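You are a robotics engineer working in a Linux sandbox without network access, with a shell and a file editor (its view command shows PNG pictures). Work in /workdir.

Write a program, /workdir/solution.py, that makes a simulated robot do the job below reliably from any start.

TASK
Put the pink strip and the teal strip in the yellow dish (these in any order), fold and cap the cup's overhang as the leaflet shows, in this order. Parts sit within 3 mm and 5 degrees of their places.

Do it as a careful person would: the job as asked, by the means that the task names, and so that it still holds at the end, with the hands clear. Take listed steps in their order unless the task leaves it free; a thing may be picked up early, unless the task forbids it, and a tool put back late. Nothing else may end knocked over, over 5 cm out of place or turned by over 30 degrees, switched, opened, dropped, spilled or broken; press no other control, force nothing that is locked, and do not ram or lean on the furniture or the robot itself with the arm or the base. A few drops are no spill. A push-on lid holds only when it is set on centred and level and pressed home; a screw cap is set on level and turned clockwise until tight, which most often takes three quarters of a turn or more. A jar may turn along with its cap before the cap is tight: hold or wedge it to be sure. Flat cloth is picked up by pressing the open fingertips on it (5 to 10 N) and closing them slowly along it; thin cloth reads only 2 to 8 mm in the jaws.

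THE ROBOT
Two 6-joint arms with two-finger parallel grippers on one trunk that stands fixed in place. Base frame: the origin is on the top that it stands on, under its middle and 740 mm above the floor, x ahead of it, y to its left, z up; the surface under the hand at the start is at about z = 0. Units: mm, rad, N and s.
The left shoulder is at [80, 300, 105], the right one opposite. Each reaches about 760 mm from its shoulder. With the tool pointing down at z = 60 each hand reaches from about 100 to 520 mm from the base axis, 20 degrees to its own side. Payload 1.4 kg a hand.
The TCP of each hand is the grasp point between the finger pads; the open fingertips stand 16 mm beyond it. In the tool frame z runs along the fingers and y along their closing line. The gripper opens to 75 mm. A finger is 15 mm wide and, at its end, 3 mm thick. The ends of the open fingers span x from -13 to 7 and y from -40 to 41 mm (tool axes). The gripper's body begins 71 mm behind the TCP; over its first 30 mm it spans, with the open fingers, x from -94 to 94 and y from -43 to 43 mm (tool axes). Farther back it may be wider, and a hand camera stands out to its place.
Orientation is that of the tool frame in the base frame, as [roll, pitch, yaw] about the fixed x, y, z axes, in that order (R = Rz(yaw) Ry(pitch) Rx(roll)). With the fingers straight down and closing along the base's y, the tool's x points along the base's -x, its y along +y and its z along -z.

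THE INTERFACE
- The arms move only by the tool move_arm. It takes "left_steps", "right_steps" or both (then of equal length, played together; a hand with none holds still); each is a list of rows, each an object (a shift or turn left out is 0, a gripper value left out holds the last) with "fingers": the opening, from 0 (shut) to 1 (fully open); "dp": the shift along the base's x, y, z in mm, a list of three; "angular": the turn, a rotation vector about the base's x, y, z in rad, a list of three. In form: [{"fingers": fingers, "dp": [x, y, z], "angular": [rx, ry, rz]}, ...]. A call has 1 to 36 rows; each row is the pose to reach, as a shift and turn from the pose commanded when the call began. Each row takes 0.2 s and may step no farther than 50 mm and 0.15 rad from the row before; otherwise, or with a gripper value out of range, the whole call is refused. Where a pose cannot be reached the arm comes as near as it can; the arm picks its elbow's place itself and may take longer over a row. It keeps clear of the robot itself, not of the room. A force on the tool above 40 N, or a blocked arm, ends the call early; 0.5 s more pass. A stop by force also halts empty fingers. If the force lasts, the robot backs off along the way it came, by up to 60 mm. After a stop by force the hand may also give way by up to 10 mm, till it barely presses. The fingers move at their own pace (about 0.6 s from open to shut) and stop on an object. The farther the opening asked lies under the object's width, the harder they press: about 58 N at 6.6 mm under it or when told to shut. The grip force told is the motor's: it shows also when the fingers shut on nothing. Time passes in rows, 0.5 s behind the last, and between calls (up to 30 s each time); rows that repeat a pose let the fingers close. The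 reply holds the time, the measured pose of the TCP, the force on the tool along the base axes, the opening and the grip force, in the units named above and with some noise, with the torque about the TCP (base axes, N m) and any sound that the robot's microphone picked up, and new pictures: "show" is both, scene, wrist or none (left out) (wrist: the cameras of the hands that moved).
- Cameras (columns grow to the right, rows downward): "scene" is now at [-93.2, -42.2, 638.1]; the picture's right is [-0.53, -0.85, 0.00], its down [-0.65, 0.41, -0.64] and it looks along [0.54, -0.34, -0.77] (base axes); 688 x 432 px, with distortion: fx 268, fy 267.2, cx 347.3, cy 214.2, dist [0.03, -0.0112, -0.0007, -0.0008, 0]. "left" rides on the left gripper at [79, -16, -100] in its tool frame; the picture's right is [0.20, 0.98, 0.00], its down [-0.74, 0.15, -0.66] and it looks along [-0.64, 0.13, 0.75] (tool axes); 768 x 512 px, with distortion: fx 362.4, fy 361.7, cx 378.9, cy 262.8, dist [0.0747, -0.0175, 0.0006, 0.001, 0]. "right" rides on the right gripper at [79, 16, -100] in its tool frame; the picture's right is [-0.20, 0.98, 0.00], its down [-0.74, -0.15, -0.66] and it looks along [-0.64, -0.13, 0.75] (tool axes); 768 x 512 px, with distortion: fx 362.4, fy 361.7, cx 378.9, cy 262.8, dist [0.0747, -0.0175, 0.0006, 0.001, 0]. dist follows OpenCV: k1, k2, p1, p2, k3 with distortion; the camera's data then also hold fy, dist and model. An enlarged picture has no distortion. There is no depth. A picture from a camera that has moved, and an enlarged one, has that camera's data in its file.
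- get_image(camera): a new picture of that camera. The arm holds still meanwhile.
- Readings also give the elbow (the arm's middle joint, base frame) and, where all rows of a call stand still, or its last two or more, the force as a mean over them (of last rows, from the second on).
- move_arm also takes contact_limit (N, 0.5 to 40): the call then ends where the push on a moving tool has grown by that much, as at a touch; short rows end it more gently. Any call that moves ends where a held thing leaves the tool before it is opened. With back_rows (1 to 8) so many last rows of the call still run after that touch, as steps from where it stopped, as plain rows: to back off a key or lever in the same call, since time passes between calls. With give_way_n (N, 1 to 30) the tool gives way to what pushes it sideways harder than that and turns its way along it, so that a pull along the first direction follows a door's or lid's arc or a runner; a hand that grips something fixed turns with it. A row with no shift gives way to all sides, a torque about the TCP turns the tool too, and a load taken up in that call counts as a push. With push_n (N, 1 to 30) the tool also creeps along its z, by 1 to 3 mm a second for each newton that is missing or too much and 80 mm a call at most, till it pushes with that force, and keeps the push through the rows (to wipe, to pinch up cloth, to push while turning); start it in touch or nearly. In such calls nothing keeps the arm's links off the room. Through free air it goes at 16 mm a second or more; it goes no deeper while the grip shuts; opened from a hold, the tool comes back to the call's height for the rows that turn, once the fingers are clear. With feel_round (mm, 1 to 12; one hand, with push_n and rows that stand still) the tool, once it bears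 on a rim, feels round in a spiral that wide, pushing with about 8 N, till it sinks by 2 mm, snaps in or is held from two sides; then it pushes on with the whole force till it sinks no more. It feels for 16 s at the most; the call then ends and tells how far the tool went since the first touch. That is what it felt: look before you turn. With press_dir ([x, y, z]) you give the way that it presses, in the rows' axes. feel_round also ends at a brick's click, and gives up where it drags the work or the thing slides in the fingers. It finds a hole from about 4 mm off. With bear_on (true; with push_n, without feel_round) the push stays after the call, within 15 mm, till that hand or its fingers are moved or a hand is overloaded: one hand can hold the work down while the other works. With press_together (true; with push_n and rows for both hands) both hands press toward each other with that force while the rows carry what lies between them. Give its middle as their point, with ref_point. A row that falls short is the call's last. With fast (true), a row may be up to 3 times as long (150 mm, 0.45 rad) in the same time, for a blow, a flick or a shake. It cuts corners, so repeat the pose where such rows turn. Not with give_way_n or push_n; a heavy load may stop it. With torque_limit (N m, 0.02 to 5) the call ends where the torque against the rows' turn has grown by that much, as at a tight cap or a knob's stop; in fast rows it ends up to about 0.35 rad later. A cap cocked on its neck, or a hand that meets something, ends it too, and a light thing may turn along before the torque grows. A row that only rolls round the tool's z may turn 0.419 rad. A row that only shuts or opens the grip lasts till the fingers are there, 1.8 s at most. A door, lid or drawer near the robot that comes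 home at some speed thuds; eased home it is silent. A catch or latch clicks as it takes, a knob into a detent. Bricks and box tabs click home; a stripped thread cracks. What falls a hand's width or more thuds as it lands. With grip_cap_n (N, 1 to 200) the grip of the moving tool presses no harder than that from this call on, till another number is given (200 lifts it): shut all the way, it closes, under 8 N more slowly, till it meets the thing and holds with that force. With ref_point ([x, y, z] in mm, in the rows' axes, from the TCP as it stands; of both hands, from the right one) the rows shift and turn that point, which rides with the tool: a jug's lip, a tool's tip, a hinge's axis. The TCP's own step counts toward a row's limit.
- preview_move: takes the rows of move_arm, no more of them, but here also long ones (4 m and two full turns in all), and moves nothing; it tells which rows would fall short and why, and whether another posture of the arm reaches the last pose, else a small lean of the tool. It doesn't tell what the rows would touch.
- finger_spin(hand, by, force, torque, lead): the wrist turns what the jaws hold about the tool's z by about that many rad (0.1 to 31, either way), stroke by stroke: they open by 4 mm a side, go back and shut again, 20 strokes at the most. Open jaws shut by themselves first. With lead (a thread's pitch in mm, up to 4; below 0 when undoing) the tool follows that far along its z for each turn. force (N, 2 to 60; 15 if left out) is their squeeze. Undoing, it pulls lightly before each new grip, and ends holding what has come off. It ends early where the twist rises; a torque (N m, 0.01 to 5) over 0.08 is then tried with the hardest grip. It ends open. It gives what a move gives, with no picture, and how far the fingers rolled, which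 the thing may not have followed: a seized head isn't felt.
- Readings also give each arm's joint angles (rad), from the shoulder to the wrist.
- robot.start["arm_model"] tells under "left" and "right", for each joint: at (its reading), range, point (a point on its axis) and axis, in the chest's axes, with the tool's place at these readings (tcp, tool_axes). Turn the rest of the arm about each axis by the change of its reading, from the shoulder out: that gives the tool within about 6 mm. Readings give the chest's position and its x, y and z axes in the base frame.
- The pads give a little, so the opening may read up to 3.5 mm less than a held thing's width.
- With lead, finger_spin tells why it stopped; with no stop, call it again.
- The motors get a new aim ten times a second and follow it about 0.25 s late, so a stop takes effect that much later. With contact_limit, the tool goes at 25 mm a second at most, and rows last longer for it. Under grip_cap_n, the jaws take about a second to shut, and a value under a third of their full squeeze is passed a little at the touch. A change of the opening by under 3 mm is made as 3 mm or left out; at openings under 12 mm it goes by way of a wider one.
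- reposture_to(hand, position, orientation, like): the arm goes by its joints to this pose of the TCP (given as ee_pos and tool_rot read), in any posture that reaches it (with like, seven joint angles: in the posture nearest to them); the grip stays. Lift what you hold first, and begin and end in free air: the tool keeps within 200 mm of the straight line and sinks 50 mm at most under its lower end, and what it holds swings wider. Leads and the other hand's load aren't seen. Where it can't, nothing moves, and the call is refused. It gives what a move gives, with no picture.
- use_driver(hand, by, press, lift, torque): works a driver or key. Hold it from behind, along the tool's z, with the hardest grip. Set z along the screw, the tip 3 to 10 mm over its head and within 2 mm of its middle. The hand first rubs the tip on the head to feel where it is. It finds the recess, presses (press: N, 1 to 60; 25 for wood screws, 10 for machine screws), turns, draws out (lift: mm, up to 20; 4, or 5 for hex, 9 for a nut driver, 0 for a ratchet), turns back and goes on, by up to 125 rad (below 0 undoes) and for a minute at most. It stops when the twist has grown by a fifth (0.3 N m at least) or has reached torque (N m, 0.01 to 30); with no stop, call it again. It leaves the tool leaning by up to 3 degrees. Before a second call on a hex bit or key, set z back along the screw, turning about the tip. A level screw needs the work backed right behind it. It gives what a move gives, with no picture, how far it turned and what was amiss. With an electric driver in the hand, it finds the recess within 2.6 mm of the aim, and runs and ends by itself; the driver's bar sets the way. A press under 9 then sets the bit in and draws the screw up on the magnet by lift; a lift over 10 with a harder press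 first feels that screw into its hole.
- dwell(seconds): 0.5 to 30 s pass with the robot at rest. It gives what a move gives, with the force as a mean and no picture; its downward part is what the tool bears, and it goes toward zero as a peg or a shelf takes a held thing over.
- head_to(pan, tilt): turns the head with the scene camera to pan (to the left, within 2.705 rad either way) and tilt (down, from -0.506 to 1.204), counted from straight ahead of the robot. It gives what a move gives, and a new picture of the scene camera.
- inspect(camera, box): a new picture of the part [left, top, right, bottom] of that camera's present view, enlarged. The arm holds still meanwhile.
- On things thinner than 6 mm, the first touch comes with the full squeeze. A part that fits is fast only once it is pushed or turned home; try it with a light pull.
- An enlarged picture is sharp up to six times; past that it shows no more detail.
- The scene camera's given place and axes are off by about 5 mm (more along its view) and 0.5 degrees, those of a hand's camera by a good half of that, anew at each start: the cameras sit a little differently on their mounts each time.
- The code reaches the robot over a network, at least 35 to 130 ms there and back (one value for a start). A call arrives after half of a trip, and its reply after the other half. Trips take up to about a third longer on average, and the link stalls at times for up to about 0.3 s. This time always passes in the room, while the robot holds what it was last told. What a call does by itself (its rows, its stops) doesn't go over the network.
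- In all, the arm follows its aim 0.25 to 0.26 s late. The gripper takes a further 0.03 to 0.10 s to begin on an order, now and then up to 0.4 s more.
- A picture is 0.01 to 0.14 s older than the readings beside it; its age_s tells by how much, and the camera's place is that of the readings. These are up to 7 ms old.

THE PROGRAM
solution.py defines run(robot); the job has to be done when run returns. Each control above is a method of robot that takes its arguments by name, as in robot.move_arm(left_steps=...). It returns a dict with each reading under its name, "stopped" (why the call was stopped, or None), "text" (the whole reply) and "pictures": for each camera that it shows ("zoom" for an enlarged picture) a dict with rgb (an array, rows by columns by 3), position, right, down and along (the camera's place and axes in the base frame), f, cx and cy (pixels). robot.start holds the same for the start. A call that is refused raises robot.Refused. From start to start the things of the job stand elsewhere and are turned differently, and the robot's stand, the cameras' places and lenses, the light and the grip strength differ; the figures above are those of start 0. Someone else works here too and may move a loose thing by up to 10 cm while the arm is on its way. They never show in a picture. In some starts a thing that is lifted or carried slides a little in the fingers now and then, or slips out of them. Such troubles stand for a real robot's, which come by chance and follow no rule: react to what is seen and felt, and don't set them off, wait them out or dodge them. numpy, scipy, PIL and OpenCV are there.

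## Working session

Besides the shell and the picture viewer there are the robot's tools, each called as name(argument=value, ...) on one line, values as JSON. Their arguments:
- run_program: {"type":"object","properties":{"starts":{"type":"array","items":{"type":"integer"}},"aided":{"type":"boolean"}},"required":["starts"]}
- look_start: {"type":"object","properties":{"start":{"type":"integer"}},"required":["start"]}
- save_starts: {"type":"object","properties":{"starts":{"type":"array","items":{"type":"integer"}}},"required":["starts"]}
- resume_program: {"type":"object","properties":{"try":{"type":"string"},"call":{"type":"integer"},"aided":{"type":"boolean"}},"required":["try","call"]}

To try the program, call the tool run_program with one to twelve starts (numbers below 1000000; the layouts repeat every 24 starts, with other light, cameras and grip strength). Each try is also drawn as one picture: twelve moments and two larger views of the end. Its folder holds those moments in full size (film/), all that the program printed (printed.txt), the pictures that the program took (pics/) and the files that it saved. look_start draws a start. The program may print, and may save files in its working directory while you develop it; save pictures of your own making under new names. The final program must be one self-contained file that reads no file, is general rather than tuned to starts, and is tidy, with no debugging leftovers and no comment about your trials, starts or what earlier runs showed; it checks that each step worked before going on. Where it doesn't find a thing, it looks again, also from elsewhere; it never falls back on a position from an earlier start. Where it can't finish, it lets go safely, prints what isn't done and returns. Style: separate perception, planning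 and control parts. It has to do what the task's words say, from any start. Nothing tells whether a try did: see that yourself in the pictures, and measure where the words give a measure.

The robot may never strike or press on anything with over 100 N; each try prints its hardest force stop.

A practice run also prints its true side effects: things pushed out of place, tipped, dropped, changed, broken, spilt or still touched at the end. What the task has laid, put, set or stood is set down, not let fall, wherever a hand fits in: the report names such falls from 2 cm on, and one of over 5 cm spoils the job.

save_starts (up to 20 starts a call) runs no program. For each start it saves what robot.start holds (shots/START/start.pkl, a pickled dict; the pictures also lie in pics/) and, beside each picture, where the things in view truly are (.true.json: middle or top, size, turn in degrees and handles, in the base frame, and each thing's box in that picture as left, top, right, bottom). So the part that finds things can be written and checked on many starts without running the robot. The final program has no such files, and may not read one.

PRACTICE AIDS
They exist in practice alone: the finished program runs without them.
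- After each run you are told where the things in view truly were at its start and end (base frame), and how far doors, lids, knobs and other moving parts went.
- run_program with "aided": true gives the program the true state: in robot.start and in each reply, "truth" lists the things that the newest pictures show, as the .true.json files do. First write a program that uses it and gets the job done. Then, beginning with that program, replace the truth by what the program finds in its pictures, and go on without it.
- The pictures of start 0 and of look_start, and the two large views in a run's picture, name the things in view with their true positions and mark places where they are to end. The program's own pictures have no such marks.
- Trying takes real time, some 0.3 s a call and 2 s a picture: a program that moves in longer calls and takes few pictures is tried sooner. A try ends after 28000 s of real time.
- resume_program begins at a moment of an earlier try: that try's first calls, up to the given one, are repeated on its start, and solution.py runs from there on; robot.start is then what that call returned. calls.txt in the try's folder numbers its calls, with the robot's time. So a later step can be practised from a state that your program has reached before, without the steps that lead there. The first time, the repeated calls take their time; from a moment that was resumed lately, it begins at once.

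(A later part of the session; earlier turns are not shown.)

```bash
cd /workdir && cat src/f_find.py
```

```text
# ================================================================ perception: finding and following things

TABLE_LOW, TABLE_HIGH = np.array([120.0, -390.0]), np.array([900.0, 20.0])  # where things are looked for
STANDS_AT = {"peg": 0.0, "rest": 0.0, "dish": BOARD_TOP, "cap": BOARD_TOP}
FIRST_SPREAD = {"peg": spread((60, 60, 0.1), 0.05), "rest": spread((60, 60, 0.1), (0.05, 0.05, 20)),
                "dish": spread((60, 60, 0.2), (0.1, 0.1, 20)), "cap": spread((60, 60, 2.5), (8, 8, 0))}
SLIDE_SPREAD = {"cup": spread(2.5, 3), "cap": spread((1.5, 1.5, 3), (5, 5, 0)), **dict.fromkeys(STRIPS, spread((3, 0.3, 3), (2, 10, 2)))}
PRINT_SHAPE, PRINT_STEP, PATCH = (320, 170), 0.5, 28  # the cup's print is kept as a map with 0.5 mm a cell


def white_of(shot, camera):
    """The camera's colour cast, from the grey table top."""
    picture = Picture(shot, np.ones(3))
    spots = corners(np.arange(150, 650, 8), np.arange(-360, -100, 8), (0,))
    pixels = picture.pixels(camera.inv()(spots))
    colours = picture.colours_at(pixels[picture.holds(picture.frame, pixels)])
    colours = colours[(colours.min(axis=1) > 60) & (colours.min(axis=1) > 0.7 * colours.max(axis=1))]
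    return np.median(colours / colours.mean(axis=1, keepdims=True), axis=0) if len(colours) > 50 else np.ones(3)


def grown(mask, radius):
    return cv2.dilate(mask.astype(np.uint8), cv2.getStructuringElement(cv2.MORPH_ELLIPSE, (2 * radius + 1,) * 2)) > 0


def open_view(world, picture, name, margin=8):
    """The pixels in which nothing known stands in front of a thing."""
    def depth(thing):
        return np.linalg.norm(np.vstack(world.seen_from_camera(thing)).mean(axis=0))

    region = picture.frame & ~picture.silhouette(world.seen_from_camera("tool"), margin)
    for other in world.things():
        if other not in world.chain(name) and ({name, "tool"} & set(world.chain(other)) or depth(other) < depth(name)):
            region &= ~picture.silhouette(world.seen_from_camera(other), 2 if other in STRIPS else 4)
    return region


def agreement(world, picture, name):
    """How much of a thing's expected outline is in view, and how well edges and colour bear it out."""
    shape, region = picture.silhouette(world.seen_from_camera(name)), open_view(world, picture, name)
    rim = grown(shape, 1) & ~shape
    mask = picture.mask(name)
    border = grown(~mask, 2) & (grown(mask, 3) | grown(picture.edges, 1))
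    whole = cv2.arcLength(cv2.convexHull(picture.pixels(np.vstack(world.seen_from_camera(name))).astype(np.float32)), True)
    outlined = (rim & region & border).sum() / max((rim & region).sum(), 1)
    coloured = (shape & region & grown(mask, 1)).sum() / max((shape & region).sum(), 1)
    return (rim & region).sum() / max(min(whole, 2500), rim.sum(), 1), min(outlined, coloured * (3 if name == "cap" else 1.3))


def fitted_outlines(world, picture, outlines, widest, noise=0.75, start=None):
    """The belief that brings things' outlines onto the given pixels."""
    outlines = {name: pixels[::1 + len(pixels) // 300] for name, pixels in outlines.items() if len(pixels) > 3}

    def misfit(belief):
        return [np.concatenate(part) for part in zip(*(belief.outline_misfit(picture, *item) for item in outlines.items()))]

    return world.fitted(misfit, widest, noise, 25 * len(outlines), start) if outlines else world


def followed(world, picture, names, widest=40):
    """The belief after fitting things to the outlines of their colours, near where they are expected."""
    if names == ["cap"]:
        return cap_followed(world, picture)
    fit = world
    for reach in (widest, 8):
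        near = {name: open_view(fit, picture, name) & picture.silhouette(fit.seen_from_camera(name), reach) for name in names}
        fit = fitted_outlines(world, picture, {name: picture.outline(picture.mask(name), near[name]) for name in names}, reach, start=fit)
    return fit


def cap_scores(picture, view, shifts, gold, edges):
    """How well the cap, shifted along and tipped about its axes, lays its rims on edges and its wall on its colour."""
    eye = view.inv().p
    ahead, side = np.arctan2(eye[1], eye[0]), np.arccos(CAP_RADIUS / max(np.hypot(*eye[:2]), CAP_RADIUS))
    near, front, ends, far = (np.array([heading(ahead + angle) for angle in angles]) for angles in (
        np.linspace(-side, side, 15), np.linspace(-0.8, 0.8, 9), (-side, side), np.linspace(side, 2 * np.pi - side, 15)))
    turns = Rotation.from_rotvec(np.c_[shifts[:, 3:], np.zeros(len(shifts))]).as_matrix()

    def mean_of(image, directions, radius, *heights):
        points = np.vstack([radius * directions + height * UP for height in heights])
        pixels = picture.pixels(view(points @ turns.transpose(0, 2, 1) + shifts[:, None, :3]))
        return map_coordinates(image, [pixels[..., 1], pixels[..., 0]], order=1).mean(axis=1)

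    steepness = turns[:, :, 2] @ unit(eye - CAP_HEIGHT * UP)  # bare metal loses its colour where it is seen at a graze
    rims = mean_of(edges, near, 29.85, 0, 0, 10.5) * 1.5 + mean_of(edges, near, 28.4, CAP_HEIGHT) / 2 + mean_of(edges, ends, 29.85, 1, 4, 7, 10) + mean_of(edges, far, 28.6, CAP_HEIGHT)
    inside = mean_of(gold, front, 29.85, 2, 5, 8) + np.clip((steepness - 0.37) * 10, -1, 1) * mean_of(gold, far, 18, CAP_HEIGHT) / 2
    outside = mean_of(gold, near, 32, -2) + mean_of(gold, ends, 32.5, 3, 8) + mean_of(gold, far, 32, CAP_HEIGHT + 2)
    return rims + inside - outside / 2


def cap_followed(world, picture):
    """The belief after trying the cap in many likely poses, and then fitting it to the edges round the best."""
    pose, region = world.pose("cap"), open_view(world, picture, "cap", 2)
    slopes = world.slopes("cap", pose([[0, 0, 0]] * 3 + [[0, 1, 0], [-1, 0, 0]]), pose.R.T[[0, 1, 2, 2, 2]])
    slopes[3:] -= slopes[2]
    firmness = np.linalg.inv(slopes @ world.cov @ slopes.T + 1e-6 * np.eye(5))
    shift, cov = np.zeros(5), 2.5 * np.linalg.inv(firmness + np.diag(spread(8, 10)[:5] ** -2))
    gold, edges = (picture.mask("cap") - 0.5) * region, (np.tanh(picture.contrast / 0.35) - 0.2) * region
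    random = np.random.default_rng(0)
    for blur in (4, 3, 2.2, 1.6, 1.2, 0.9, 0.7, 0.7):
        shifts = random.multivariate_normal(shift, cov, 1200)
        scores = cap_scores(picture, world.view_of("cap"), shifts, *(cv2.GaussianBlur(image, (0, 0), blur) for image in (gold, edges)))
        best = shifts[np.argsort(0.01 * ((shifts @ firmness) * shifts).sum(axis=1) - scores)[:60]]
        shift, cov = best.mean(axis=0), 1.8 * np.cov(best.T)
    fit = world.corrected(world.cov @ slopes.T @ firmness @ shift)
    for _ in range(2):
        outline = picture.outline(picture.silhouette(fit.seen_from_camera("cap")), open_view(fit, picture, "cap", 3))
        fit = fitted_outlines(world, picture, {"cap": outline}, 4, 0.6, fit)
    return fit


def with_fingertips(world, picture):
    """The belief after finding the dark fingertips, which tell how the camera sits on the hand."""
    view = world.view_of("tool")
    tips = [view(corners((-22, 14), (y - 12, y + 12), (-2, 24))) for y in (-world.opening / 2, world.opening / 2)]
    region, value = picture.silhouette(tips), picture.hsv[..., 2]
    dark = value < np.sqrt(np.prod(np.percentile(value[region], (10, 75))))
    return fitted_outlines(world, picture, {"tool": picture.outline(dark, region)}, 20, 0.5)


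def on_level(picture, camera, pixels, height):
    """Where pixels' rays meet a level plane."""
    rays = picture.rays(pixels) @ camera.R.T
    return camera.p + rays * (height - camera.p[2]) / np.minimum(rays[..., 2:], -1e-3)


def patches(mask):
    """The largest connected patches of a mask."""
    _, labels, stats, _ = cv2.connectedComponentsWithStats(mask.astype(np.uint8))
    areas = stats[1:, cv2.CC_STAT_AREA]
    return [labels == k + 1 for k in np.argsort(-areas)[:5] if areas[k] > 25]


def rest_by_strips(world, picture):
    """Where the rest stands, going by the strips on its cup: the teal one lies left of the pink one."""
    strips = [on_level(picture, world.pose("camera"), np.argwhere(patch)[:, ::-1], 75)[:, :2]
              for name in STRIPS for patch in patches(picture.mask(name))[:1]]
    if len(strips) < 2:
        return []
    pink, teal = (strip.mean(axis=0) for strip in strips)
    x, y = np.linalg.eigh(sum(np.cov(strip.T) for strip in strips))[1][:, 1]
    side = np.sign((teal - pink) @ [-y, x])
    return [Pose([*(pink + teal) / 2, 0], axis_turn(2, np.arctan2(side * y, side * x) - 0.04))]


def searched(world, picture, name):
    """Poses at which a thing's shape covers a patch of its colour, the best first."""
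    camera, riders = world.pose("camera"), world.riders(name)
    others = [other for other in world.things() if other not in (name, *riders, "rest", "dish")]
    hidden = picture.silhouette(sum((world.seen_from_camera(other) for other in others + ["tool"]), []), 4)
    region = (picture.frame & ~hidden)[::2, ::2]
    mask = picture.mask(name)[::2, ::2] & region
    turns = name in ("rest", "dish")

    def pose_of(x, y, yaw):
        return Pose((x, y, STANDS_AT[name]), axis_turn(2, yaw))

    def overlap(place, patch):
        view = camera.inv() * pose_of(*place)
        shape = picture.silhouette([view(piece) for piece in PIECES[name]], scale=0.5) & region
        wanted = patch | mask & shape
        if name == "rest" and "cup" in riders:
            shape &= ~picture.silhouette([(view * CUP_ON_REST)(PIECES["cup"][0])], scale=0.5)
        return (shape & wanted).sum() / max((shape | wanted).sum(), 1)

    def climb(place, patch):
        best = overlap(place, patch)
        for size in (24, 12, 6, 3):
            moves = np.diag([size, size, size / 100])[:3 if turns else 2]
            for _ in range(8):
                score, step = max(((overlap(place + move, patch), move) for move in (*moves, *-moves)), key=lambda pair: pair[0])
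                if score <= best:
                    break
                best, place = score, place + step
        return best, pose_of(*place[:2], (place[2] + np.pi / 2) % np.pi - np.pi / 2)

    found = []
    for patch in patches(mask):
        height = STANDS_AT[name] + np.vstack(PIECES[name])[:, 2].mean()
        spot = on_level(picture, camera, 2 * np.argwhere(patch).mean(axis=0)[::-1], height)
        if on_table(spot) and unit(camera.p - spot)[2] > 0.2:
            found += [climb(np.r_[spot[:2], yaw], patch) for yaw in (degrees(-60, 60, 40) if turns else [0.0])]
    return [pose for score, pose in sorted(found, key=lambda pair: -pair[0]) if score > 0.55]


def on_table(point):
    return np.all(point[:2] > TABLE_LOW) and np.all(point[:2] < TABLE_HIGH)


def found_anew(world, picture, name):
    """The belief after finding a thing anywhere in the picture; None if it does not show."""
    if name == "rest" and name not in world.frames:
        poses = rest_by_strips(world, picture)
    else:
        poses = searched(world, picture, name)[:4]
        if name == "rest" and set(STRIPS) <= set(world.riders(name)):
            poses = rest_by_strips(world, picture) + poses
    for pose in poses:
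        fit = world.copy()
        fit.place(name, None, pose, FIRST_SPREAD[name])
        if name == "rest" and name not in world.frames:
            fit.place("cup", "rest", CUP_ON_REST, spread((0.3, 0.3, 1.5), (0.2, 0.2, 3)))
            for strip in STRIPS:
                fit.place(strip, "cup", STRIP_SHAPES[strip].on_cup, spread(0.5, 0.7))
        family = [strip for strip in STRIPS if name == "rest" and strip in fit.riders(name)] + [name]
        fit = followed(fit, picture, family, 30 if len(family) > 1 else 14)
        checks = [agreement(fit, picture, member) for member in family]
        least_shown = 0.22 if name == "rest" else 0.55
        if on_table(fit.pose(name).p) and all(shown > least_shown and share > 0.72 for shown, share in checks):
            return fit
    return None


def cup_surface(rows, columns):
    """Points on the cup's side, from their places in its unrolled print."""
    angle = (np.asarray(columns) - PRINT_SHAPE[1] / 2) * PRINT_STEP / CUP_RADIUS
    return np.stack([CUP_RADIUS * np.cos(angle), CUP_RADIUS * np.sin(angle), (rows - PRINT_SHAPE[0] / 2) * PRINT_STEP], axis=-1)


def unrolled(world, picture):
    """The pattern on the cup's side, laid flat, and where the picture shows it well."""
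    view, surface = world.view_of("cup"), cup_surface(*np.indices(PRINT_SHAPE))
    points = view(surface)
    facing = -(unit(points) * ((surface * [1, 1, 0]) @ view.R.T)).sum(axis=-1) / CUP_RADIUS
    pixels = picture.pixels(points)
    shown = (facing > 0.3) & (points[..., 2] < 450 * facing) & picture.holds(open_view(world, picture, "cup"), pixels)
    weight = shown[..., None] * np.ones(3, np.float32)
    shades = cv2.GaussianBlur(np.log(picture.colours_at(pixels) + 12), (0, 0), 1)
    ground = cv2.GaussianBlur(shades * weight, (0, 0), 7) / (cv2.GaussianBlur(weight, (0, 0), 7) + 1e-4)
    return np.clip(shades - ground, -0.4, 0.3) * weight, shown


def peak_of(scores):
    """Where a row of scores is highest, to a part of a step."""
    k = int(np.clip(np.argmax(scores), 1, len(scores) - 2))
    a, b, c = scores[k - 1:k + 2]
    return k + np.clip((c - a) / max(4 * b - 2 * a - 2 * c, 1e-9), -1, 1)


def print_marks(world, picture, reach):
    """Marks of the cup's remembered print, the pixels at which they show, and how many were in view."""
    (pattern, known), (current, shown) = world.cup_print, unrolled(world, picture)
    current = np.pad(current, ((reach, reach), (reach, reach), (0, 0)))
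    places, shifts, tried = [], [], 0
    for row, column in itertools.product(range(0, PRINT_SHAPE[0] - PATCH, 16), range(0, PRINT_SHAPE[1] - PATCH, 14)):
        patch = np.s_[row:row + PATCH, column:column + PATCH]
        if known[patch].mean() > 0.75 and shown[patch].mean() > 0.9 and pattern[patch].std() > 0.06:
            tried += 1
            window = current[row:row + PATCH + 2 * reach, column:column + PATCH + 2 * reach]
            scores = cv2.matchTemplate(window, pattern[patch], cv2.TM_CCOEFF_NORMED)
            if scores.max() > 0.6:
                places.append(np.array([row, column]) + (PATCH - 1) / 2)
                shifts.append([peak_of(scores.max(axis=1)) - reach, peak_of(scores.max(axis=0)) - reach])
    places, shifts = np.reshape(places, (-1, 2)), np.reshape(shifts, (-1, 2))
    view = world.view_of("cup")
    return cup_surface(*places.T), picture.pixels(view(cup_surface(*(places + shifts).T))), tried


def cup_sides(world, picture):
    """Points on the cup's two straight edges, found within a few pixels of where they are expected."""
    view, region = world.view_of("cup"), open_view(world, picture, "cup")
    eye, steps, found = view.inv().p, np.arange(-4.5, 4.6, 0.5), []
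    for side, z in itertools.product((-1, 1), np.arange(-78, 70, 13)):
        angle = np.arctan2(eye[1], eye[0]) + side * np.arccos(CUP_RADIUS / max(np.hypot(*eye[:2]), CUP_RADIUS))
        line = picture.pixels(view(CUP_RADIUS * heading(angle) + np.outer(z + np.arange(0, 13, 0.5), UP)))
        if picture.holds(region, line).all():
            across = unit(line[-1] - line[0])[::-1] * [1, -1]
            colours = picture.colours_at(line[:, None] + steps[:, None] * across)
            strength = np.linalg.norm(np.median(colours[:, 3:] - colours[:, :-3], axis=0), axis=1)
            if strength.max() > 7 and 0 < strength.argmax() < len(strength) - 1:
                found.append(line.mean(axis=0) + (steps[0] + 0.5 * (peak_of(strength) + 1.5)) * across)
    return np.reshape(found, (-1, 2))


def with_cup(world, picture):
    """The belief after fitting the cup to its print and its sides, how many marks were in view and how many agree."""
    tried = agreeing = 0
    if world.cup_print is not None:
        fit = world
        for reach in (36, 16, 5):
            marks, pixels, tried = print_marks(fit, picture, reach)
            if len(marks) < 5:
                return world, tried, 0
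            fit = world.fitted(lambda belief: belief.mark_misfit(picture, "cup", marks, pixels), 90, 1.2, 25, fit)
        agreeing = (np.abs(fit.mark_misfit(picture, "cup", marks, pixels)[0]).reshape(-1, 2).max(axis=1) < 2.5).sum()
        if agreeing < max(5, 0.3 * tried):
            return world, tried, 0
        world = fit
    return fitted_outlines(world, picture, {"cup": cup_sides(world, picture)}, 5, 0.6), tried, agreeing


def remember_print(world, picture):
    """Add what the picture shows of the cup's print to what is known of it."""
    pattern, shown = unrolled(world, picture)
    if world.cup_print is not None:
        old, known = world.cup_print
        pattern, shown = np.where(known[..., None], old, pattern), shown | known
    if shown.mean() > 0.15:
        world.cup_print = pattern, shown


def observed(world, picture, wanted=None):
    """The belief after a picture, the things that it showed, and those that were not where expected.

    Things that are unknown, missing or wanted are searched in the whole picture.
    """
    seen, missed = set(), set()
    for name in ("peg", "dish", "rest", "cap", *STRIPS):
        if name in world.frames and agreement(world, picture, name)[0] > 0.15:
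            fit = followed(world, picture, [name])
            if name in world.riders("tool") and agreement(fit, picture, name)[1] < 0.8:
                fit = world.copy()
                fit.loosen(name, SLIDE_SPREAD[name])
                fit = followed(fit, picture, [name])
            shown, share = agreement(fit, picture, name)
            if share > 0.65:
                world = fit
                seen.add(name)
            elif shown > (0.22 if name == "rest" else 0.4):
                missed.add(name)
        sought = name in missed or name not in world.frames or name == wanted and name not in seen
        if sought and name in STANDS_AT and name not in world.riders("tool"):
            fit = found_anew(world, picture, name)
            if fit is not None:
                world = fit
                seen.add(name)
                missed.discard(name)
    if "cup" in world.frames:
        if "cup" in world.riders("tool"):
            world.loosen("cup", SLIDE_SPREAD["cup"])
        world, tried, agreeing = with_cup(world, picture)
        if agreeing:
            seen.add("cup")
        elif tried > 12:
            missed.add("cup")
        if agreeing or world.cup_print is None and seen >= {"rest", *STRIPS}:
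            remember_print(world, picture)
    return world, seen, missed
```

```bash
cd /workdir && cat src/g_plan.py src/h_control.py
```

```text
# ================================================================ planning: reach, clearance, routes

SIGHT = unit([-0.42, -0.07, 0.9])  # in the tool frame, from the camera to the free part of its picture
HEIGHTS = {"peg": 195.0, "rest": 105.0, "dish": 45.0}
FREE = 1000.0  # an allowance for what the fingers are meant to touch


def short_of(wanted, values, softness=0.7):
    """By how much values fall short of what is wanted, with a rounded onset."""
    return np.logaddexp(0, (wanted - values) / softness) * softness


def strains(q):
    """They grow from 0 to 1 as joints come near their stops, and as the elbow straightens."""
    return short_of(1, np.minimum(q - JOINT_LOW, JOINT_HIGH - q) / [0.2, 0.2, 0.4, 0.15, 0.2, 0.25], 0.1)


class Space:
    """Where the arm can go, for one belief about the world and one opening of the fingers."""

    def __init__(self, world, opening):
        self.world = world
        self.fingers = finger_spheres(opening)
        held, tool = world.riders("tool"), world.pose("tool").inv()
        for name in held:
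            spheres = LOAD_SPHERES[name]
            self.fingers = np.vstack([self.fingers, np.c_[(tool * world.pose(name))(spheres[:, :3]), spheres[:, 3]]])
        poses = {name: world.pose(name) for name in world.things() if name not in held}
        self.solids = [(name, solid) for name, pose in poses.items() for solid in solids_of(name, pose)]
        self.solids += [("table", Solid(Pose(), (-2000, -2000, -500), (2000, 2000, 0))),
                        ("trunk", cylinder(Pose(), 90, 0, 800))]
        if "dish" in poses:
            self.solids.append(("board", cylinder(Pose(poses["dish"].p * [1, 1, 0]), 205, 0, BOARD_TOP)))
        # The arm keeps to its own side of the table, and above all that it has not found yet.
        left = max([pose.p[1] + 60 for pose in poses.values()] + [-10])
        self.solids.append(("left", Solid(Pose((0, left, 0), axis_turn(0, -0.3)), (-2000, 0, -500), (2000, 900, 2000))))
        unseen = max([height for name, height in HEIGHTS.items() if name not in poses] + [0])
        if unseen:
            self.solids.append(("unseen", Solid(Pose(), (140, -2000, 0), (2000, 2000, unseen))))

    def joints(self, tool):
        """The joint angles for this tool pose, or None where the motors cannot take them."""
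        q = joints_for(tool)
        if q is not None:
            motors = q - self.world.error(q)
            if np.all(motors >= JOINT_LOW) and np.all(motors <= JOINT_HIGH):
                return q
        return None

    def gaps(self, q, allow=()):
        """The gaps between the arm and each solid. For the fingers and their load, allow adds to the gaps to some things."""
        upper, fore, wrist, tool = link_frames(q)
        groups = ((fore, FOREARM_SPHERES), (wrist, WRIST_SPHERES), (tool, PALM_SPHERES), (tool, self.fingers))
        points = np.vstack([frame(spheres[:, :3]) for frame, spheres in groups])
        radii = np.concatenate([spheres[:, 3] for _, spheres in groups])
        hand, fingers = len(FOREARM_SPHERES) + len(WRIST_SPHERES), len(points) - len(self.fingers)
        own = (cylinder(Pose(ARM_BASE), 55, 0, 145), cylinder(upper, 42, 0, UPPER_ARM[2]))
        least = [(solid.distance(points[hand:]) - radii[hand:]).min() for solid in own]
        for name, solid in self.solids:
            gaps = solid.distance(points) - radii
            gaps[fingers:] += dict(allow).get(name, 0)
            least.append(gaps.min())
        return np.array(least)

    def clearance(self, q, allow=()):
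        return self.gaps(q, allow).min()

    def feasible(self, options, margin, allow=()):
        """Of options (cost, tool poses, anything else), those that are in reach and clear, the cheapest first."""
        reached = []
        for option in options:
            joints = list(itertools.takewhile(lambda q: q is not None, map(self.joints, option[1])))
            if len(joints) == len(option[1]):
                cost = option[0] + max((strains(q - self.world.error(q)) ** 2).sum() for q in joints)
                reached.append((cost + 0.05 * np.linalg.norm(joints[0] - self.world.joints()), joints, option))
        for _, joints, option in sorted(reached, key=lambda entry: entry[0]):
            if all(self.clearance(q, allow) > margin for q in joints):
                yield option

    def best(self, seeds, faults, margin, allow=()):
        """The clear tool pose with the least faults, searched from seeds of joint angles; None if none is clear."""
        def all_faults(q):
            return np.r_[faults(tool_at(q)), 4 * strains(q - error), 3 * short_of(margin, self.gaps(q, allow))]

        error = self.world.error(seeds[0])
        low, high = JOINT_LOW + error + 0.02, JOINT_HIGH + error - 0.02
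        fits = [least_squares(all_faults, np.clip(q, low, high), bounds=(low, high), diff_step=1e-4, ftol=1e-3, max_nfev=50) for q in seeds]
        clear = [fit for fit in fits if self.clearance(fit.x, allow) > margin - 1.5]
        return tool_at(min(clear, key=lambda fit: fit.cost).x) if clear else None

    def route(self, goal, margin=22.0):
        """Joint angles that lead from here to the goal with clearance; None if no way is found."""
        start = self.world.joints()
        ends = [(tool_at(q).p, self.gaps(q) - 1) for q in (start, goal)]

        def free(a, b):
            shift, turn = tool_at(a).gap(tool_at(b))
            count = 2 + int(shift / 15 + turn / 0.1)
            for t in (np.arange(1, count + 1) * 0.618) % 1:
                q = a + t * (b - a)
                needed = np.min([gaps + 0.25 * np.linalg.norm(tool_at(q).p - p) for p, gaps in ends], axis=0)
                if np.any(self.gaps(q) < np.minimum(needed, margin)):
                    return False
            return True

        if free(start, goal):
            return [start, goal]
        random, routes = np.random.default_rng(0), []
        for scale in np.linspace(0.1, 0.8, 1500):
            shares = np.sort(random.random(random.integers(1, 3)))
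            detour = scale * (random.normal(size=6) * [0.5, 0.5, 0.5, 0.8, 0.5, 0.5] + [0, -0.6, 0, 0, 0, 0])
            vias = [start + share * (goal - start) + detour for share in shares]
            if all(self.joints(tool_at(q)) is not None for q in vias):
                routes.append([start, *vias, goal])
        weights = np.array([2, 2, 1.5, 1, 1, 0.5])
        routes.sort(key=lambda route: np.linalg.norm(np.diff(route, axis=0) * weights, axis=1).sum())
        return next((route for route in routes if all(free(a, b) for a, b in zip(route, route[1:]))), None)

    def viewpoints(self, target, distance):
        """Tool poses from which the camera looks down on a point, the best first."""
        here, options = self.world.joints(), []
        for turn, lean, roll in itertools.product(degrees(-60, 60, 30), degrees(-15, 60, 15), degrees(-100, 100, 25)):
            axes = tool_axes(bearing(target) + turn, lean, roll)
            slant = np.arccos(-(axes @ SIGHT)[2])
            for share in (1, 0.8, 1.25) if slant < 65 * DEG else ():
                pose = placing(CAMERA_AT + share * distance * SIGHT, target, axes)
                options.append((slant + 2 * abs(share - 1) + 0.1 * abs(roll - here[5]), [pose]))
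        for _, (pose,) in self.feasible(options, 25):
            line = np.linspace(pose(CAMERA_AT), target, 24)[:-6]
            if all(solid.distance(line).min() > 20 for name, solid in self.solids if name in ("peg", "cup")):
                yield pose


# ================================================================ planning: grasps and placements

STRIP_OPENING, CAP_OPENING = 22.0, 72.0
CAP_FORCES = (17, 22, 28)
CUP_WAY = np.linspace(PEG_TOP + CUP_HALF + 25, CUP_ON_PEG - 8, 8)  # heights on the way down
CAP_WAY = (FOOT_HEIGHT + 20, FOOT_HEIGHT - CAP_HEIGHT)


def backed(pose, distance):
    """A tool pose drawn back along its fingers."""
    return pose * Pose((0, 0, -distance))


def raised(pose, height):
    """A tool pose lifted from the shoulder alone, which takes no more reach."""
    return tool_at(joints_for(pose) - [0, height / np.linalg.norm(pose.p - ARM_BASE), 0, 0, 0, 0])


def strip_in_dish(world, name, tool):
    """For the points of a held strip, with the tool at this pose: their gaps to the dish's walls and to its floor."""
    points = (world.pose("dish").inv() * tool * world.frames[name][1])(STRIP_SHAPES[name].spine)
    return (DISH_HALF - np.abs(points[:, :2])).ravel(), points[:, 2] - DISH_FLOOR - STRIP_WIDTH / 2


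def strip_place(space, name, near=None):
    """The tool's pose that has a held strip low and well inside the dish; None if there is none."""
    def faults(tool):
        walls, floor = strip_in_dish(space.world, name, tool)
        return np.r_[0.4 * floor[2:].mean(), 4 * short_of(1, floor), 0.2 * short_of(30, walls), 2 * short_of(14, walls)]

    swing = bearing(space.world.pose("dish").p)
    seeds = [joints_for(near)] if near else corners([swing], [0.9], [0.9], (0.4, 0.9), (1.0, 1.6, 2.2), (-1.1, 0, 1.1))
    tool = space.best(seeds, faults, 4, {"board": 4})
    walls, floor = strip_in_dish(space.world, name, tool or Pose())
    return tool if walls.min() > 9 and floor.mean() < 40 else None


def strip_holds(space, name):
    """Grasps of a strip's tail, in the strip's frame, that lie square on its faces."""
    strip, options = space.world.pose(name), []
    for flip, swing, tip in itertools.product((0, np.pi), degrees(-70, 70, 5), degrees(-4, 4, 4)):
        grasp = placing(np.array([-1.0, 0, 9]), (0, 0, 11.5), axis_turn(0, tip) @ axis_turn(1, np.pi + swing) @ axis_turn(2, flip))
        tool = strip * grasp
        options.append((0.5 * swing ** 2 + 8 * abs(tip), [backed(tool, 35), tool, tool.shifted(30 * UP)], grasp))
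    return (grasp for _, _, grasp in space.feasible(options, 8, {name: FREE, "cup": 6}))


def over_peg(world, hold, turn, height):
    """The tool's pose when a thing, held at the pose hold, stands upright in line with the peg at this height."""
    peg = world.pose("peg").p
    facing = hold.R.T @ UP
    spin = bearing(peg) + turn - np.arctan2(facing[1], facing[0])
    return Pose(peg + height * UP, axis_turn(2, spin)) * hold.inv()


def turn_at_peg(space, hold, heights):
    """The direction from which a thing, held at the pose hold, can be brought over the peg at all these heights."""
    options = [(abs(turn), [over_peg(space.world, hold, turn, height) for height in heights], turn) for turn in degrees(-40, 40, 10)]
    return next((turn for _, _, turn in space.feasible(options, 8, {"peg": FREE, "cup": FREE, "table": 30, "board": 30})), None)


def peg_views(space, turn):
    """Poses near the peg with the held cup rolled aside, so that the camera sees past it."""
    q = joints_for(over_peg(space.world, space.world.frames["cup"][1], turn, PEG_TOP + 55))
    options = []
    for roll, dip, back in itertools.product(degrees(-75, 75, 150), degrees(0, 20, 10), (20, 45, 70)):
        tool = tool_at(q + [0, 0, 0, 0, 0, roll])
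        tool = Pose(tool.p - back * heading(q[0]), rot(dip * heading(q[0] + np.pi / 2)) @ tool.R)
        options.append((back / 100 - dip, [tool]))
    return (pose for _, (pose,) in space.feasible(options, 20))


def cup_holds(space):
    """Grasps round the cup, in its frame, with which it can also be set on the peg."""
    cup, options = space.world.pose("cup"), []
    top = cup.R.T @ UP
    for lean, round_, z in itertools.product(degrees(0, 25, 5), degrees(-20, 20, 5), (22, 28, 16)):
        axes = axis_turn(2, np.arctan2(top[1], top[0]) + round_) @ axis_turn(1, -np.pi / 2 - lean) @ axis_turn(2, np.pi)
        grasp = Pose((0, 0, z), axes)
        tool = cup * grasp
        options.append((abs(lean - 15 * DEG) + 2 * abs(round_) + abs(z - 22) / 50, [backed(tool, 55), tool, tool.shifted(30 * UP)], grasp))
    for _, _, grasp in space.feasible(options, 8, {"cup": FREE, "rest": 5}):
        if turn_at_peg(space, grasp.inv(), CUP_WAY) is not None:
            yield grasp


# The fingertip's way over a tab: distance from the cup's axis, and height over its foot.
TAB_STROKE = ((38, 22), (38, 9), (26, 9), (19, 7), (17, 3), (17, -4), (17, -4), (17, -4), (17, 22))


def tab_stroke(cup, angle, axes, deeper=0.0):
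    """Tool poses that push one tab over and press it flat with the closed fingertips."""
    return [placing(FINGERTIP, cup(r * heading(angle) + (CUP_HALF + h - deeper * (h < 5)) * UP), axes) for r, h in TAB_STROKE]


def folding_axes(space):
    """The most upright tool axes with which all tabs are in reach."""
    cup, options = space.world.pose("cup"), []
    for lean in degrees(30, 60, 2.5):
        axes = tool_axes(bearing(cup.p), lean)
        options.append((lean, [tab_stroke(cup, angle, axes)[0].shifted(10 * UP) for angle in TAB_ANGLES], axes))
    return next((axes for _, _, axes in space.feasible(options, 3)), None)


def cap_seated(world):
    """Whether the cap lies over the cup's foot, centred and level."""
    cap = world.pose("cup").inv() * world.pose("cap")
    return np.linalg.norm(cap.p[:2]) < 3 and cap.p[2] < CUP_HALF - 2.5 and cap.R[2, 2] > np.cos(6 * DEG)


def cap_press(space):
    """The most upright tool pose with the closed fingertips on the middle of the cap, from which it can press hard."""
    top, options = space.world.pose("cap")(CAP_HEIGHT * UP), []
    for lean in degrees(25, 60, 2.5):
        tool = placing(FINGERTIP, top, tool_axes(bearing(top), lean))
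        q = joints_for(tool)
        if q is not None and space.joints(tool_at(bearing_down(q, max(CAP_FORCES)))) is not None:
            options.append((lean, [tool.shifted(25 * UP), tool]))
    return next((tool for _, (_, tool) in space.feasible(options, 3, {"cap": FREE, "cup": FREE})), None)


def cap_holds(space):
    """Grasps across the cap, in its frame, with which it can also be set on the cup."""
    cap, options = space.world.pose("cap"), []
    level = Pose(cap.p, turn_onto(UP, cap.R[:, 2]))
    for turn, lean in itertools.product(degrees(-50, 50, 10), degrees(20, 60, 2)):
        tool = level * placing(FINGERTIP, (0, 0, 1.5), tool_axes(bearing(cap.p) + turn, lean))
        if joints_for(tool) is not None:
            options.append((abs(turn) / 2 + abs(lean - 44 * DEG), [raised(tool, 30), tool], cap.inv() * tool))
    for _, _, grasp in space.feasible(options, 2, {"cap": FREE, "board": 9, "table": 2}):
        if turn_at_peg(space, grasp.inv(), (CAP_WAY[0] + 20, CAP_WAY[1])) is not None:
            yield grasp


# ================================================================ control

LEAST_WIDTH = {"pink": 0.2, "teal": 0.2, "cup": 45, "cap": 45}  # what the jaws read while they hold a thing
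GRASP_SPREAD = {"cup": spread(1.5, 1.5), "cap": spread((0.5, 0.5, 1), (1.5, 1.5, 0)), **dict.fromkeys(STRIPS, spread((1.5, 0.5, 1.5), (3, 5, 3)))}


class GiveUp(Exception):
    """The job cannot go on."""


class Dropped(Exception):
    """The thing in hand is gone."""


def reading_of(reply):
    return Pose(reply["right_ee_pos"], Rotation.from_euler("xyz", reply["right_tool_rot"]).as_matrix())


class Arm:
    """The right arm and its camera. Poses given to it are true poses, as far as the world is known."""

    def __init__(self, robot):
        self.robot = robot
        shot = robot.start["pictures"]["right"]
        self.aim = reading_of(robot.start)  # the pose last commanded
        self.lead = Pose()  # from the reading to the command, in free air
        axes = Rotation.from_matrix(np.array([shot["right"], shot["down"], shot["along"]]).T).as_matrix()
        self.world = World(self.aim.inv() * Pose(shot["position"], axes))
        self.sounds = []
        self.load = None  # the thing in hand
        self.take(robot.start)

    def take(self, reply):
        self.reply = reply
        self.sounds += re.findall("click|snap", reply["text"])
        motors = np.array(reply["right_joint angles"])[[0, 1, 3, 4, 5, 6]]
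        self.world.follow(motors, reading_of(reply), reply["right_gripper_width"])

    @property
    def tool(self):
        return self.world.pose("tool")

    def command_for(self, q):
        pose = tool_at(q - self.world.error(q))
        return Pose(pose.p + self.lead.p, self.lead.R @ pose.R)

    def play(self, commands, opening=None, step=30.0, **options):
        """Run through commanded poses. False if the arm was stopped on the way."""
        poses = [self.aim]
        for command in commands:
            begin = poses[-1]
            shift, turn = begin.gap(command)
            ends = [joints_for(pose) for pose in (begin, command)]
            swing = 0 if any(q is None for q in ends) else np.abs(ends[1] - ends[0]).max()
            count = 1 + int(max(shift / step, turn / 0.12, swing / 0.13))
            poses += [begin.towards(command, (k + 1) / count) for k in range(count)]
        for first in range(1, len(poses), 36):
            part = poses[first:first + 36]
            rows = [{"dp": (pose.p - self.aim.p).tolist(), "angular": rotvec(pose.R @ self.aim.R.T).tolist()} for pose in part]
            if opening is not None:
                rows[0]["fingers"] = opening / FULL_OPENING
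            self.take(self.robot.move_arm(right_steps=rows, **options))
            if self.reply["stopped"] or "out of reach" in self.reply["text"]:
                self.aim, self.lead = self.world.reading, Pose()
                self.check_load()
                return False
            self.aim = part[-1]
            self.check_load()
        return True

    def check_load(self):
        if self.load and self.world.opening < LEAST_WIDTH[self.load]:
            raise Dropped

    def note_lead(self):
        """Learn how far from their command the soft joints come to rest. Small changes are mostly chance."""
        reading = self.world.reading
        lead = Pose(self.aim.p - reading.p, self.aim.R @ reading.R.T)
        change = self.lead.gap(lead)[0]
        self.lead = self.lead.towards(lead, change ** 2 / (change ** 2 + 2.5 ** 2))

    def slide(self, poses, opening=None, step=12.0, **options):
        """Go straight from pose to pose."""
        joints = [joints_for(pose) for pose in poses]
        return all(q is not None for q in joints) and self.play([self.command_for(q) for q in joints + joints[-1:]], opening, step, **options)

    def settle(self, pose, within=2.0, **options):
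        """Go straight to a pose in free air, and make up for it where the arm comes to rest beside it."""
        lead = self.lead
        for _ in range(4):
            if not self.slide([pose], **options):
                return False
            self.note_lead()
            if self.lead.gap(lead)[0] > 7:  # something is in the way
                self.lead = lead
                return False
            if self.tool.gap(pose)[0] < within:
                return True
        return self.tool.gap(pose)[0] < within + 3

    def travel(self, pose, space, opening=None):
        """Go to a pose on a clear route."""
        goal = space.joints(pose)
        route = None if goal is None else space.route(goal)
        if route is None:
            return False
        commands = []
        for a, b in zip(route, route[1:]):
            shift, turn = tool_at(a).gap(tool_at(b))
            count = 1 + int(max(shift / 22, turn / 0.09, np.abs(b - a).max() / 0.08))
            shares = np.arange(1, count + 3) / (count + 2)
            eased = (shares + np.sin(shares * np.pi / 2) ** 2) / 2
            commands += [self.command_for(a + t * (b - a)) for t in eased]
        arrived = self.play(commands + commands[-1:], opening, step=45)
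        if arrived:
            self.note_lead()
        return arrived

    def grip(self, opening, **options):
        """Set the fingers and tell the gap that they come to."""
        self.play([self.aim] * 4, opening, **options)
        return self.world.opening

    def press(self, pose, force):
        """Press straight down with the fingertips at this pose, and ease off again."""
        q = joints_for(pose)
        self.play([self.command_for(bearing_down(q, share * force)) for share in (0, 0.5, 1, 1, 1, 1, 0.5, 0)], step=5)

    def seize(self, name, point, squeeze):
        """Shut the fingers on a thing, which brings a point of it between them. False if they do not meet it."""
        self.grip(0, grip_cap_n=squeeze)
        if self.world.opening >= LEAST_WIDTH[name]:
            self.load = name
            hold = self.tool.inv() * self.world.pose(name)
            self.world.place(name, "tool", hold.shifted(-hold(point) * [0, 1, 0]), GRASP_SPREAD[name])
        return self.load is not None

    def release(self, opening):
        self.load = None
        self.grip(opening)

    def shoot(self):
        return self.robot.get_image(camera="right")["pictures"]["right"]
```

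```bash
cd /workdir && cat src/i_job.py; cat exp/all.py; cat mk.sh build.sh lg.sh
```

```text
# ================================================================ the job

SEARCH_SPOTS = ((450, 20), (230, 25), (680, 10), (700, 22), (330, 15), (580, 0), (200, 50), (520, 30), (760, 5))  # range, bearing
TRIES = 4


class Job:
    def __init__(self, robot):
        self.arm = Arm(robot)
        self.white = white_of(robot.start["pictures"]["right"], self.world.pose("camera"))
        self.picture = Picture(robot.start["pictures"]["right"], self.white)

    @property
    def world(self):
        return self.arm.world

    # ---- looking

    def look(self, wanted=None):
        """Take a picture into the belief, and tell the things that it showed."""
        self.picture = Picture(self.arm.shoot(), self.white)
        self.arm.world, seen, self.missed = observed(self.world, self.picture, wanted)
        return seen

    def go(self, pose, opening=None):
        """Travel to a pose, setting the fingers on the way."""
        for _ in range(3):
            if self.arm.travel(pose, Space(self.world, max(self.world.opening, opening or 0)), opening):
                return True
        return False

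    def view(self, target, distance, wanted=None):
        """Look at a point from about this distance."""
        for pose in itertools.islice(Space(self.world, self.world.opening).viewpoints(target, distance), 3):
            if self.go(pose):
                return self.look(wanted)
        return set()

    def search(self, name):
        """Look over the table till a thing shows."""
        spots = [ARM_BASE + reach * heading(angle * DEG) for reach, angle in SEARCH_SPOTS]
        if name in self.world.frames:
            spots.insert(0, self.world.pose(name).p)
        if not any(name in self.view(spot, distance, name) for distance in (440, 330) for spot in spots):
            raise GiveUp(f"the {name} is nowhere to be seen")

    def examine(self, name, distance):
        """Make sure from nearby where a thing is."""
        for attempt in range(TRIES):
            middle = self.world.pose(name)(np.vstack(PIECES[name]).mean(axis=0))
            if name in self.view(middle, distance + 25 * attempt, name):
                return
            self.search(name)
        raise GiveUp(f"the {name} cannot be made out from nearby")

    def survey(self):
        """Find how the camera sits on the hand, rise straight up, and find the things."""
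        self.arm.world = observed(with_fingertips(self.world, self.picture), self.picture)[0]
        start, space = self.arm.tool, Space(self.world, FULL_OPENING)
        for height in np.linspace(start.p[2], 290, 4)[1:]:
            poses = [Pose([*start.p[:2], height], tool_axes(0, lean)) for lean in degrees(0, 80, 5)]
            self.arm.slide([next(pose for pose in poses if space.joints(pose) is not None)], step=25)
        self.picture = Picture(self.arm.shoot(), self.white)
        self.arm.world = observed(with_fingertips(self.world, self.picture), self.picture)[0]
        self.arm.grip(STRIP_OPENING)
        for reach, angle in SEARCH_SPOTS[:3]:
            self.view(ARM_BASE + reach * heading(angle * DEG), 440)
        for name in STANDS_AT:
            if name not in self.world.frames:
                self.search(name)

    # ---- taking things

    def reach(self, name, grasp, opening, standoffs):
        """Bring the open fingers to a grasp (in a thing's frame), looking again at each standoff on the way in."""
        def goal(standoff):
            return backed(self.world.pose(name) * grasp, standoff)

        if not self.go(goal(standoffs[0]), opening):
            return False
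        for standoff in (*standoffs, 0, 0, 0):
            expected = goal(0)
            if not self.look() & {name, *self.world.chain(name)[1:2]} or expected.gap(goal(0))[0] > 20:
                break
            if self.arm.tool.gap(goal(0))[0] < 2.2:
                return True
            if not self.arm.settle(goal(standoff), 3 if standoff else 1.5, step=6):
                break
        else:
            return True
        self.back_off(standoffs[0])
        return False

    def back_off(self, distance):
        """Draw the hand back along its fingers, or else upward."""
        space, tool = Space(self.world, self.world.opening), self.arm.tool
        poses = (backed(tool, distance), backed(tool, distance / 2).shifted(distance / 2 * UP), raised(tool, distance))
        self.arm.slide([next((pose for pose in poses if space.joints(pose) is not None), poses[-1])])

    def take(self, name, grasp, opening, standoffs, squeeze):
        """Grasp a thing. If the fingers miss it, open them and draw back."""
        if grasp is None or not self.reach(name, grasp, opening, standoffs):
            return False
        if not self.arm.seize(name, grasp.p, squeeze):
            self.arm.grip(opening)
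            self.back_off(standoffs[0])
        return self.arm.load is not None

    def move(self, name, pick, put):
        """Pick a thing up and put it in its place, trying each again where it fails."""
        for _ in range(2 * TRIES):
            try:
                if (self.arm.load or pick(name)) and put(name):
                    return
            except Dropped:
                self.arm.load = None
                self.world.forget(name)
                self.look()
                raise GiveUp(f"the {name} was dropped")
        raise GiveUp(f"the {name} could not be put in its place")

    # ---- the strips

    def pick_strip(self, name):
        self.examine("rest", 270)
        if not self.take(name, next(strip_holds(Space(self.world, STRIP_OPENING), name), None), STRIP_OPENING, (35, 14), 200):
            return False
        self.arm.slide([self.arm.tool.shifted(30 * UP)], step=8)
        self.look()
        return True

    def put_strip(self, name):
        self.examine("dish", 330)
        expected, place = self.world.pose("dish"), strip_place(Space(self.world, 14), name)
        if place is None or not self.go(raised(place, 45)):
            return False
        self.look()
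        place = strip_place(Space(self.world, 14), name, place)
        if "dish" in self.missed or expected.gap(self.world.pose("dish"))[0] > 25 or place is None:
            return False
        if not (self.arm.slide([raised(place, 40)]) and self.arm.settle(place, 3, step=6)):
            self.arm.slide([raised(place, 45)])
            return False
        self.arm.release(14)
        self.world.forget(name)
        self.arm.slide([raised(place, 70)])
        self.look()
        return True

    # ---- the cup

    def pick_cup(self, name):
        self.examine("rest", 270)
        away = 5 * self.world.pose("cup").R[:, 2]
        if not self.take(name, next(cup_holds(Space(self.world, FULL_OPENING)), None), FULL_OPENING, (55, 25), 200):
            return False
        self.arm.slide([self.arm.tool.shifted(35 * UP + away)], step=8)
        self.look()
        return True

    def put_cup(self, name):
        space = Space(self.world, self.world.opening)
        turn = turn_at_peg(space, self.world.frames[name][1], CUP_WAY)
        if turn is None:
            raise GiveUp("the peg is out of reach")

        def at(height):
            return over_peg(self.world, self.world.frames[name][1], turn, height)

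        view = next(peg_views(space, turn), None)
        if view is None or not self.go(view) or "peg" not in self.look("peg"):
            self.examine("peg", 330)
        if not self.go(at(CUP_WAY[0])):
            return False
        self.look()
        self.arm.settle(at(CUP_WAY[0]))
        self.arm.slide([at(height) for height in CUP_WAY[1:]], contact_limit=10)
        self.look()
        cup = self.world.pose("cup")
        if cup.p[2] > CUP_ON_PEG + 10:
            self.arm.slide([at(height) for height in CUP_WAY[::-1] if height > cup.p[2]])
            return False
        self.arm.release(FULL_OPENING)
        seat = Pose(self.world.pose("peg").p + CUP_ON_PEG * UP, turn_onto(cup.R[:, 2], UP) @ cup.R)
        self.world.place("cup", "peg", self.world.pose("peg").inv() * seat, spread((1.2, 1.2, 0.2), (0.6, 0.6, 2)))
        self.back_off(70)
        self.look()
        return True

    # ---- the tabs

    def fold_tab(self, angle, axes, deeper):
        """Push a tab over and press it flat. False if it is not heard to click."""
        clicks = self.arm.sounds.count("click")
        self.arm.slide(tab_stroke(self.world.pose("cup"), angle, axes)[:1])
        self.look()
        self.arm.slide(tab_stroke(self.world.pose("cup"), angle, axes, deeper), step=4)
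        return self.arm.sounds.count("click") > clicks

    def fold_tabs(self):
        axes = folding_axes(Space(self.world, 0))
        if axes is None or not self.go(tab_stroke(self.world.pose("cup"), 0, axes)[-1].shifted(15 * UP), 0):
            raise GiveUp("the tabs are out of reach")
        self.arm.sounds, standing = [], [*TAB_ANGLES[::2], *TAB_ANGLES[1::2]]
        for deeper in (0, 2, 4):
            standing = [angle for angle in standing if not self.fold_tab(angle, axes, deeper)]
            if self.arm.sounds.count("click") >= len(TAB_ANGLES):
                return
        raise GiveUp("not all tabs are folded")

    # ---- the cap

    def pick_cap(self, name):
        self.examine(name, 240)
        if not self.take(name, next(cap_holds(Space(self.world, CAP_OPENING)), None), CAP_OPENING, (40, 18), 25):
            return False
        self.arm.slide([raised(self.arm.tool, 40)], step=8)
        self.look()
        return True

    def put_cap(self, name):
        turn = turn_at_peg(Space(self.world, self.world.opening), self.world.frames[name][1], CAP_WAY)
        if turn is None:
            raise GiveUp("the cup is out of reach")

        def at(height):
            aside = (self.world.pose("cup")(CUP_HALF * UP) - self.world.pose("peg").p) * [1, 1, 0]
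            return over_peg(self.world, self.world.frames[name][1], turn, FOOT_HEIGHT + height).shifted(aside)

        if not self.go(at(20)):
            return False
        if not ("cup" in self.look() and self.arm.settle(at(8), step=4)):
            return False
        self.look()
        self.arm.slide([at(-CAP_SKIRT - 1)], step=2)
        self.arm.release(FULL_OPENING)
        self.world.rehang(name, "cup", spread((3, 3, 2), (6, 6, 0)))
        self.back_off(50)
        return self.press_cap()

    def press_cap(self):
        """Press the cap home with the closed fingertips, if it lies centred and level. False unless it snaps."""
        self.arm.sounds = []
        for force in CAP_FORCES:
            pose = cap_press(Space(self.world, 0))
            if pose is None or not self.go(pose.shifted(25 * UP), 0):
                break
            if not ({"cap", "cup"} <= self.look() and cap_seated(self.world)):
                break
            pose = cap_press(Space(self.world, 0)) or pose
            self.arm.slide([pose.shifted(8 * UP), pose], step=4)
            self.arm.press(pose, force)
            self.arm.slide([pose.shifted(25 * UP)])
            if "snap" in self.arm.sounds:
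                self.look()
                return True
        return False


def run(robot):
    job = Job(robot)
    try:
        job.survey()
        for name in STRIPS:
            job.move(name, job.pick_strip, job.put_strip)
        job.move("cup", job.pick_cup, job.put_cup)
        job.fold_tabs()
        job.move("cap", job.pick_cap, job.put_cap)
    except GiveUp as reason:
        print("Not done:", reason)
@guarded
def run(robot):
    job = begin(robot, STATE); first = globals().get('FIRST', 0)
    steps = [job.survey, *[lambda n=n: job.move(n, job.pick_strip, job.put_strip) for n in STRIPS], lambda: job.move("cup", job.pick_cup, job.put_cup), job.fold_tabs, lambda: job.move("cap", job.pick_cap, job.put_cap)]
    for s in steps[first:]: s()
    say('DONE'); print('done')
#!/bin/bash
# mk.sh STATEGLOB FIRST : resume build of exp/all.py
cd /workdir; f=$(ls runs/$1 | sort -t_ -k5 -n | head -n 1); echo $f; ./build.sh exp/all.py $f; echo "FIRST = $2" >> solution.py
#!/bin/bash
# usage: build.sh [exp/x.py [runs/NNN_startS/state_TAG.pkl]]   (no argument: the final program)
cd /workdir
if [ -z "$1" ]; then cat src/*.py > solution.py; else cat src/*.py dev/hooks.py $1 > solution.py
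python3 - "$2" >> solution.py <<'PY'
import sys,base64,zlib,pickle
if sys.argv[1]:
    b=open(sys.argv[1],'rb').read(); print('STATE =',base64.b64encode(zlib.compress(b))); print('resume at call',pickle.loads(b)['n'],file=sys.stderr)
else: print('STATE = None')
PY
fi
python3 -m py_compile solution.py
#!/bin/bash
# lg.sh RUN FROMPATTERN N
sed -n "/$2/,\$p" /workdir/runs/$1/log.txt | grep -v "^END\|^ *> go\|^CHECKPOINT" | sed 's/dq \[[^]]*\]//; s/  */ /g' | cut -c1-${4:-170} | head -n ${3:-60}
```

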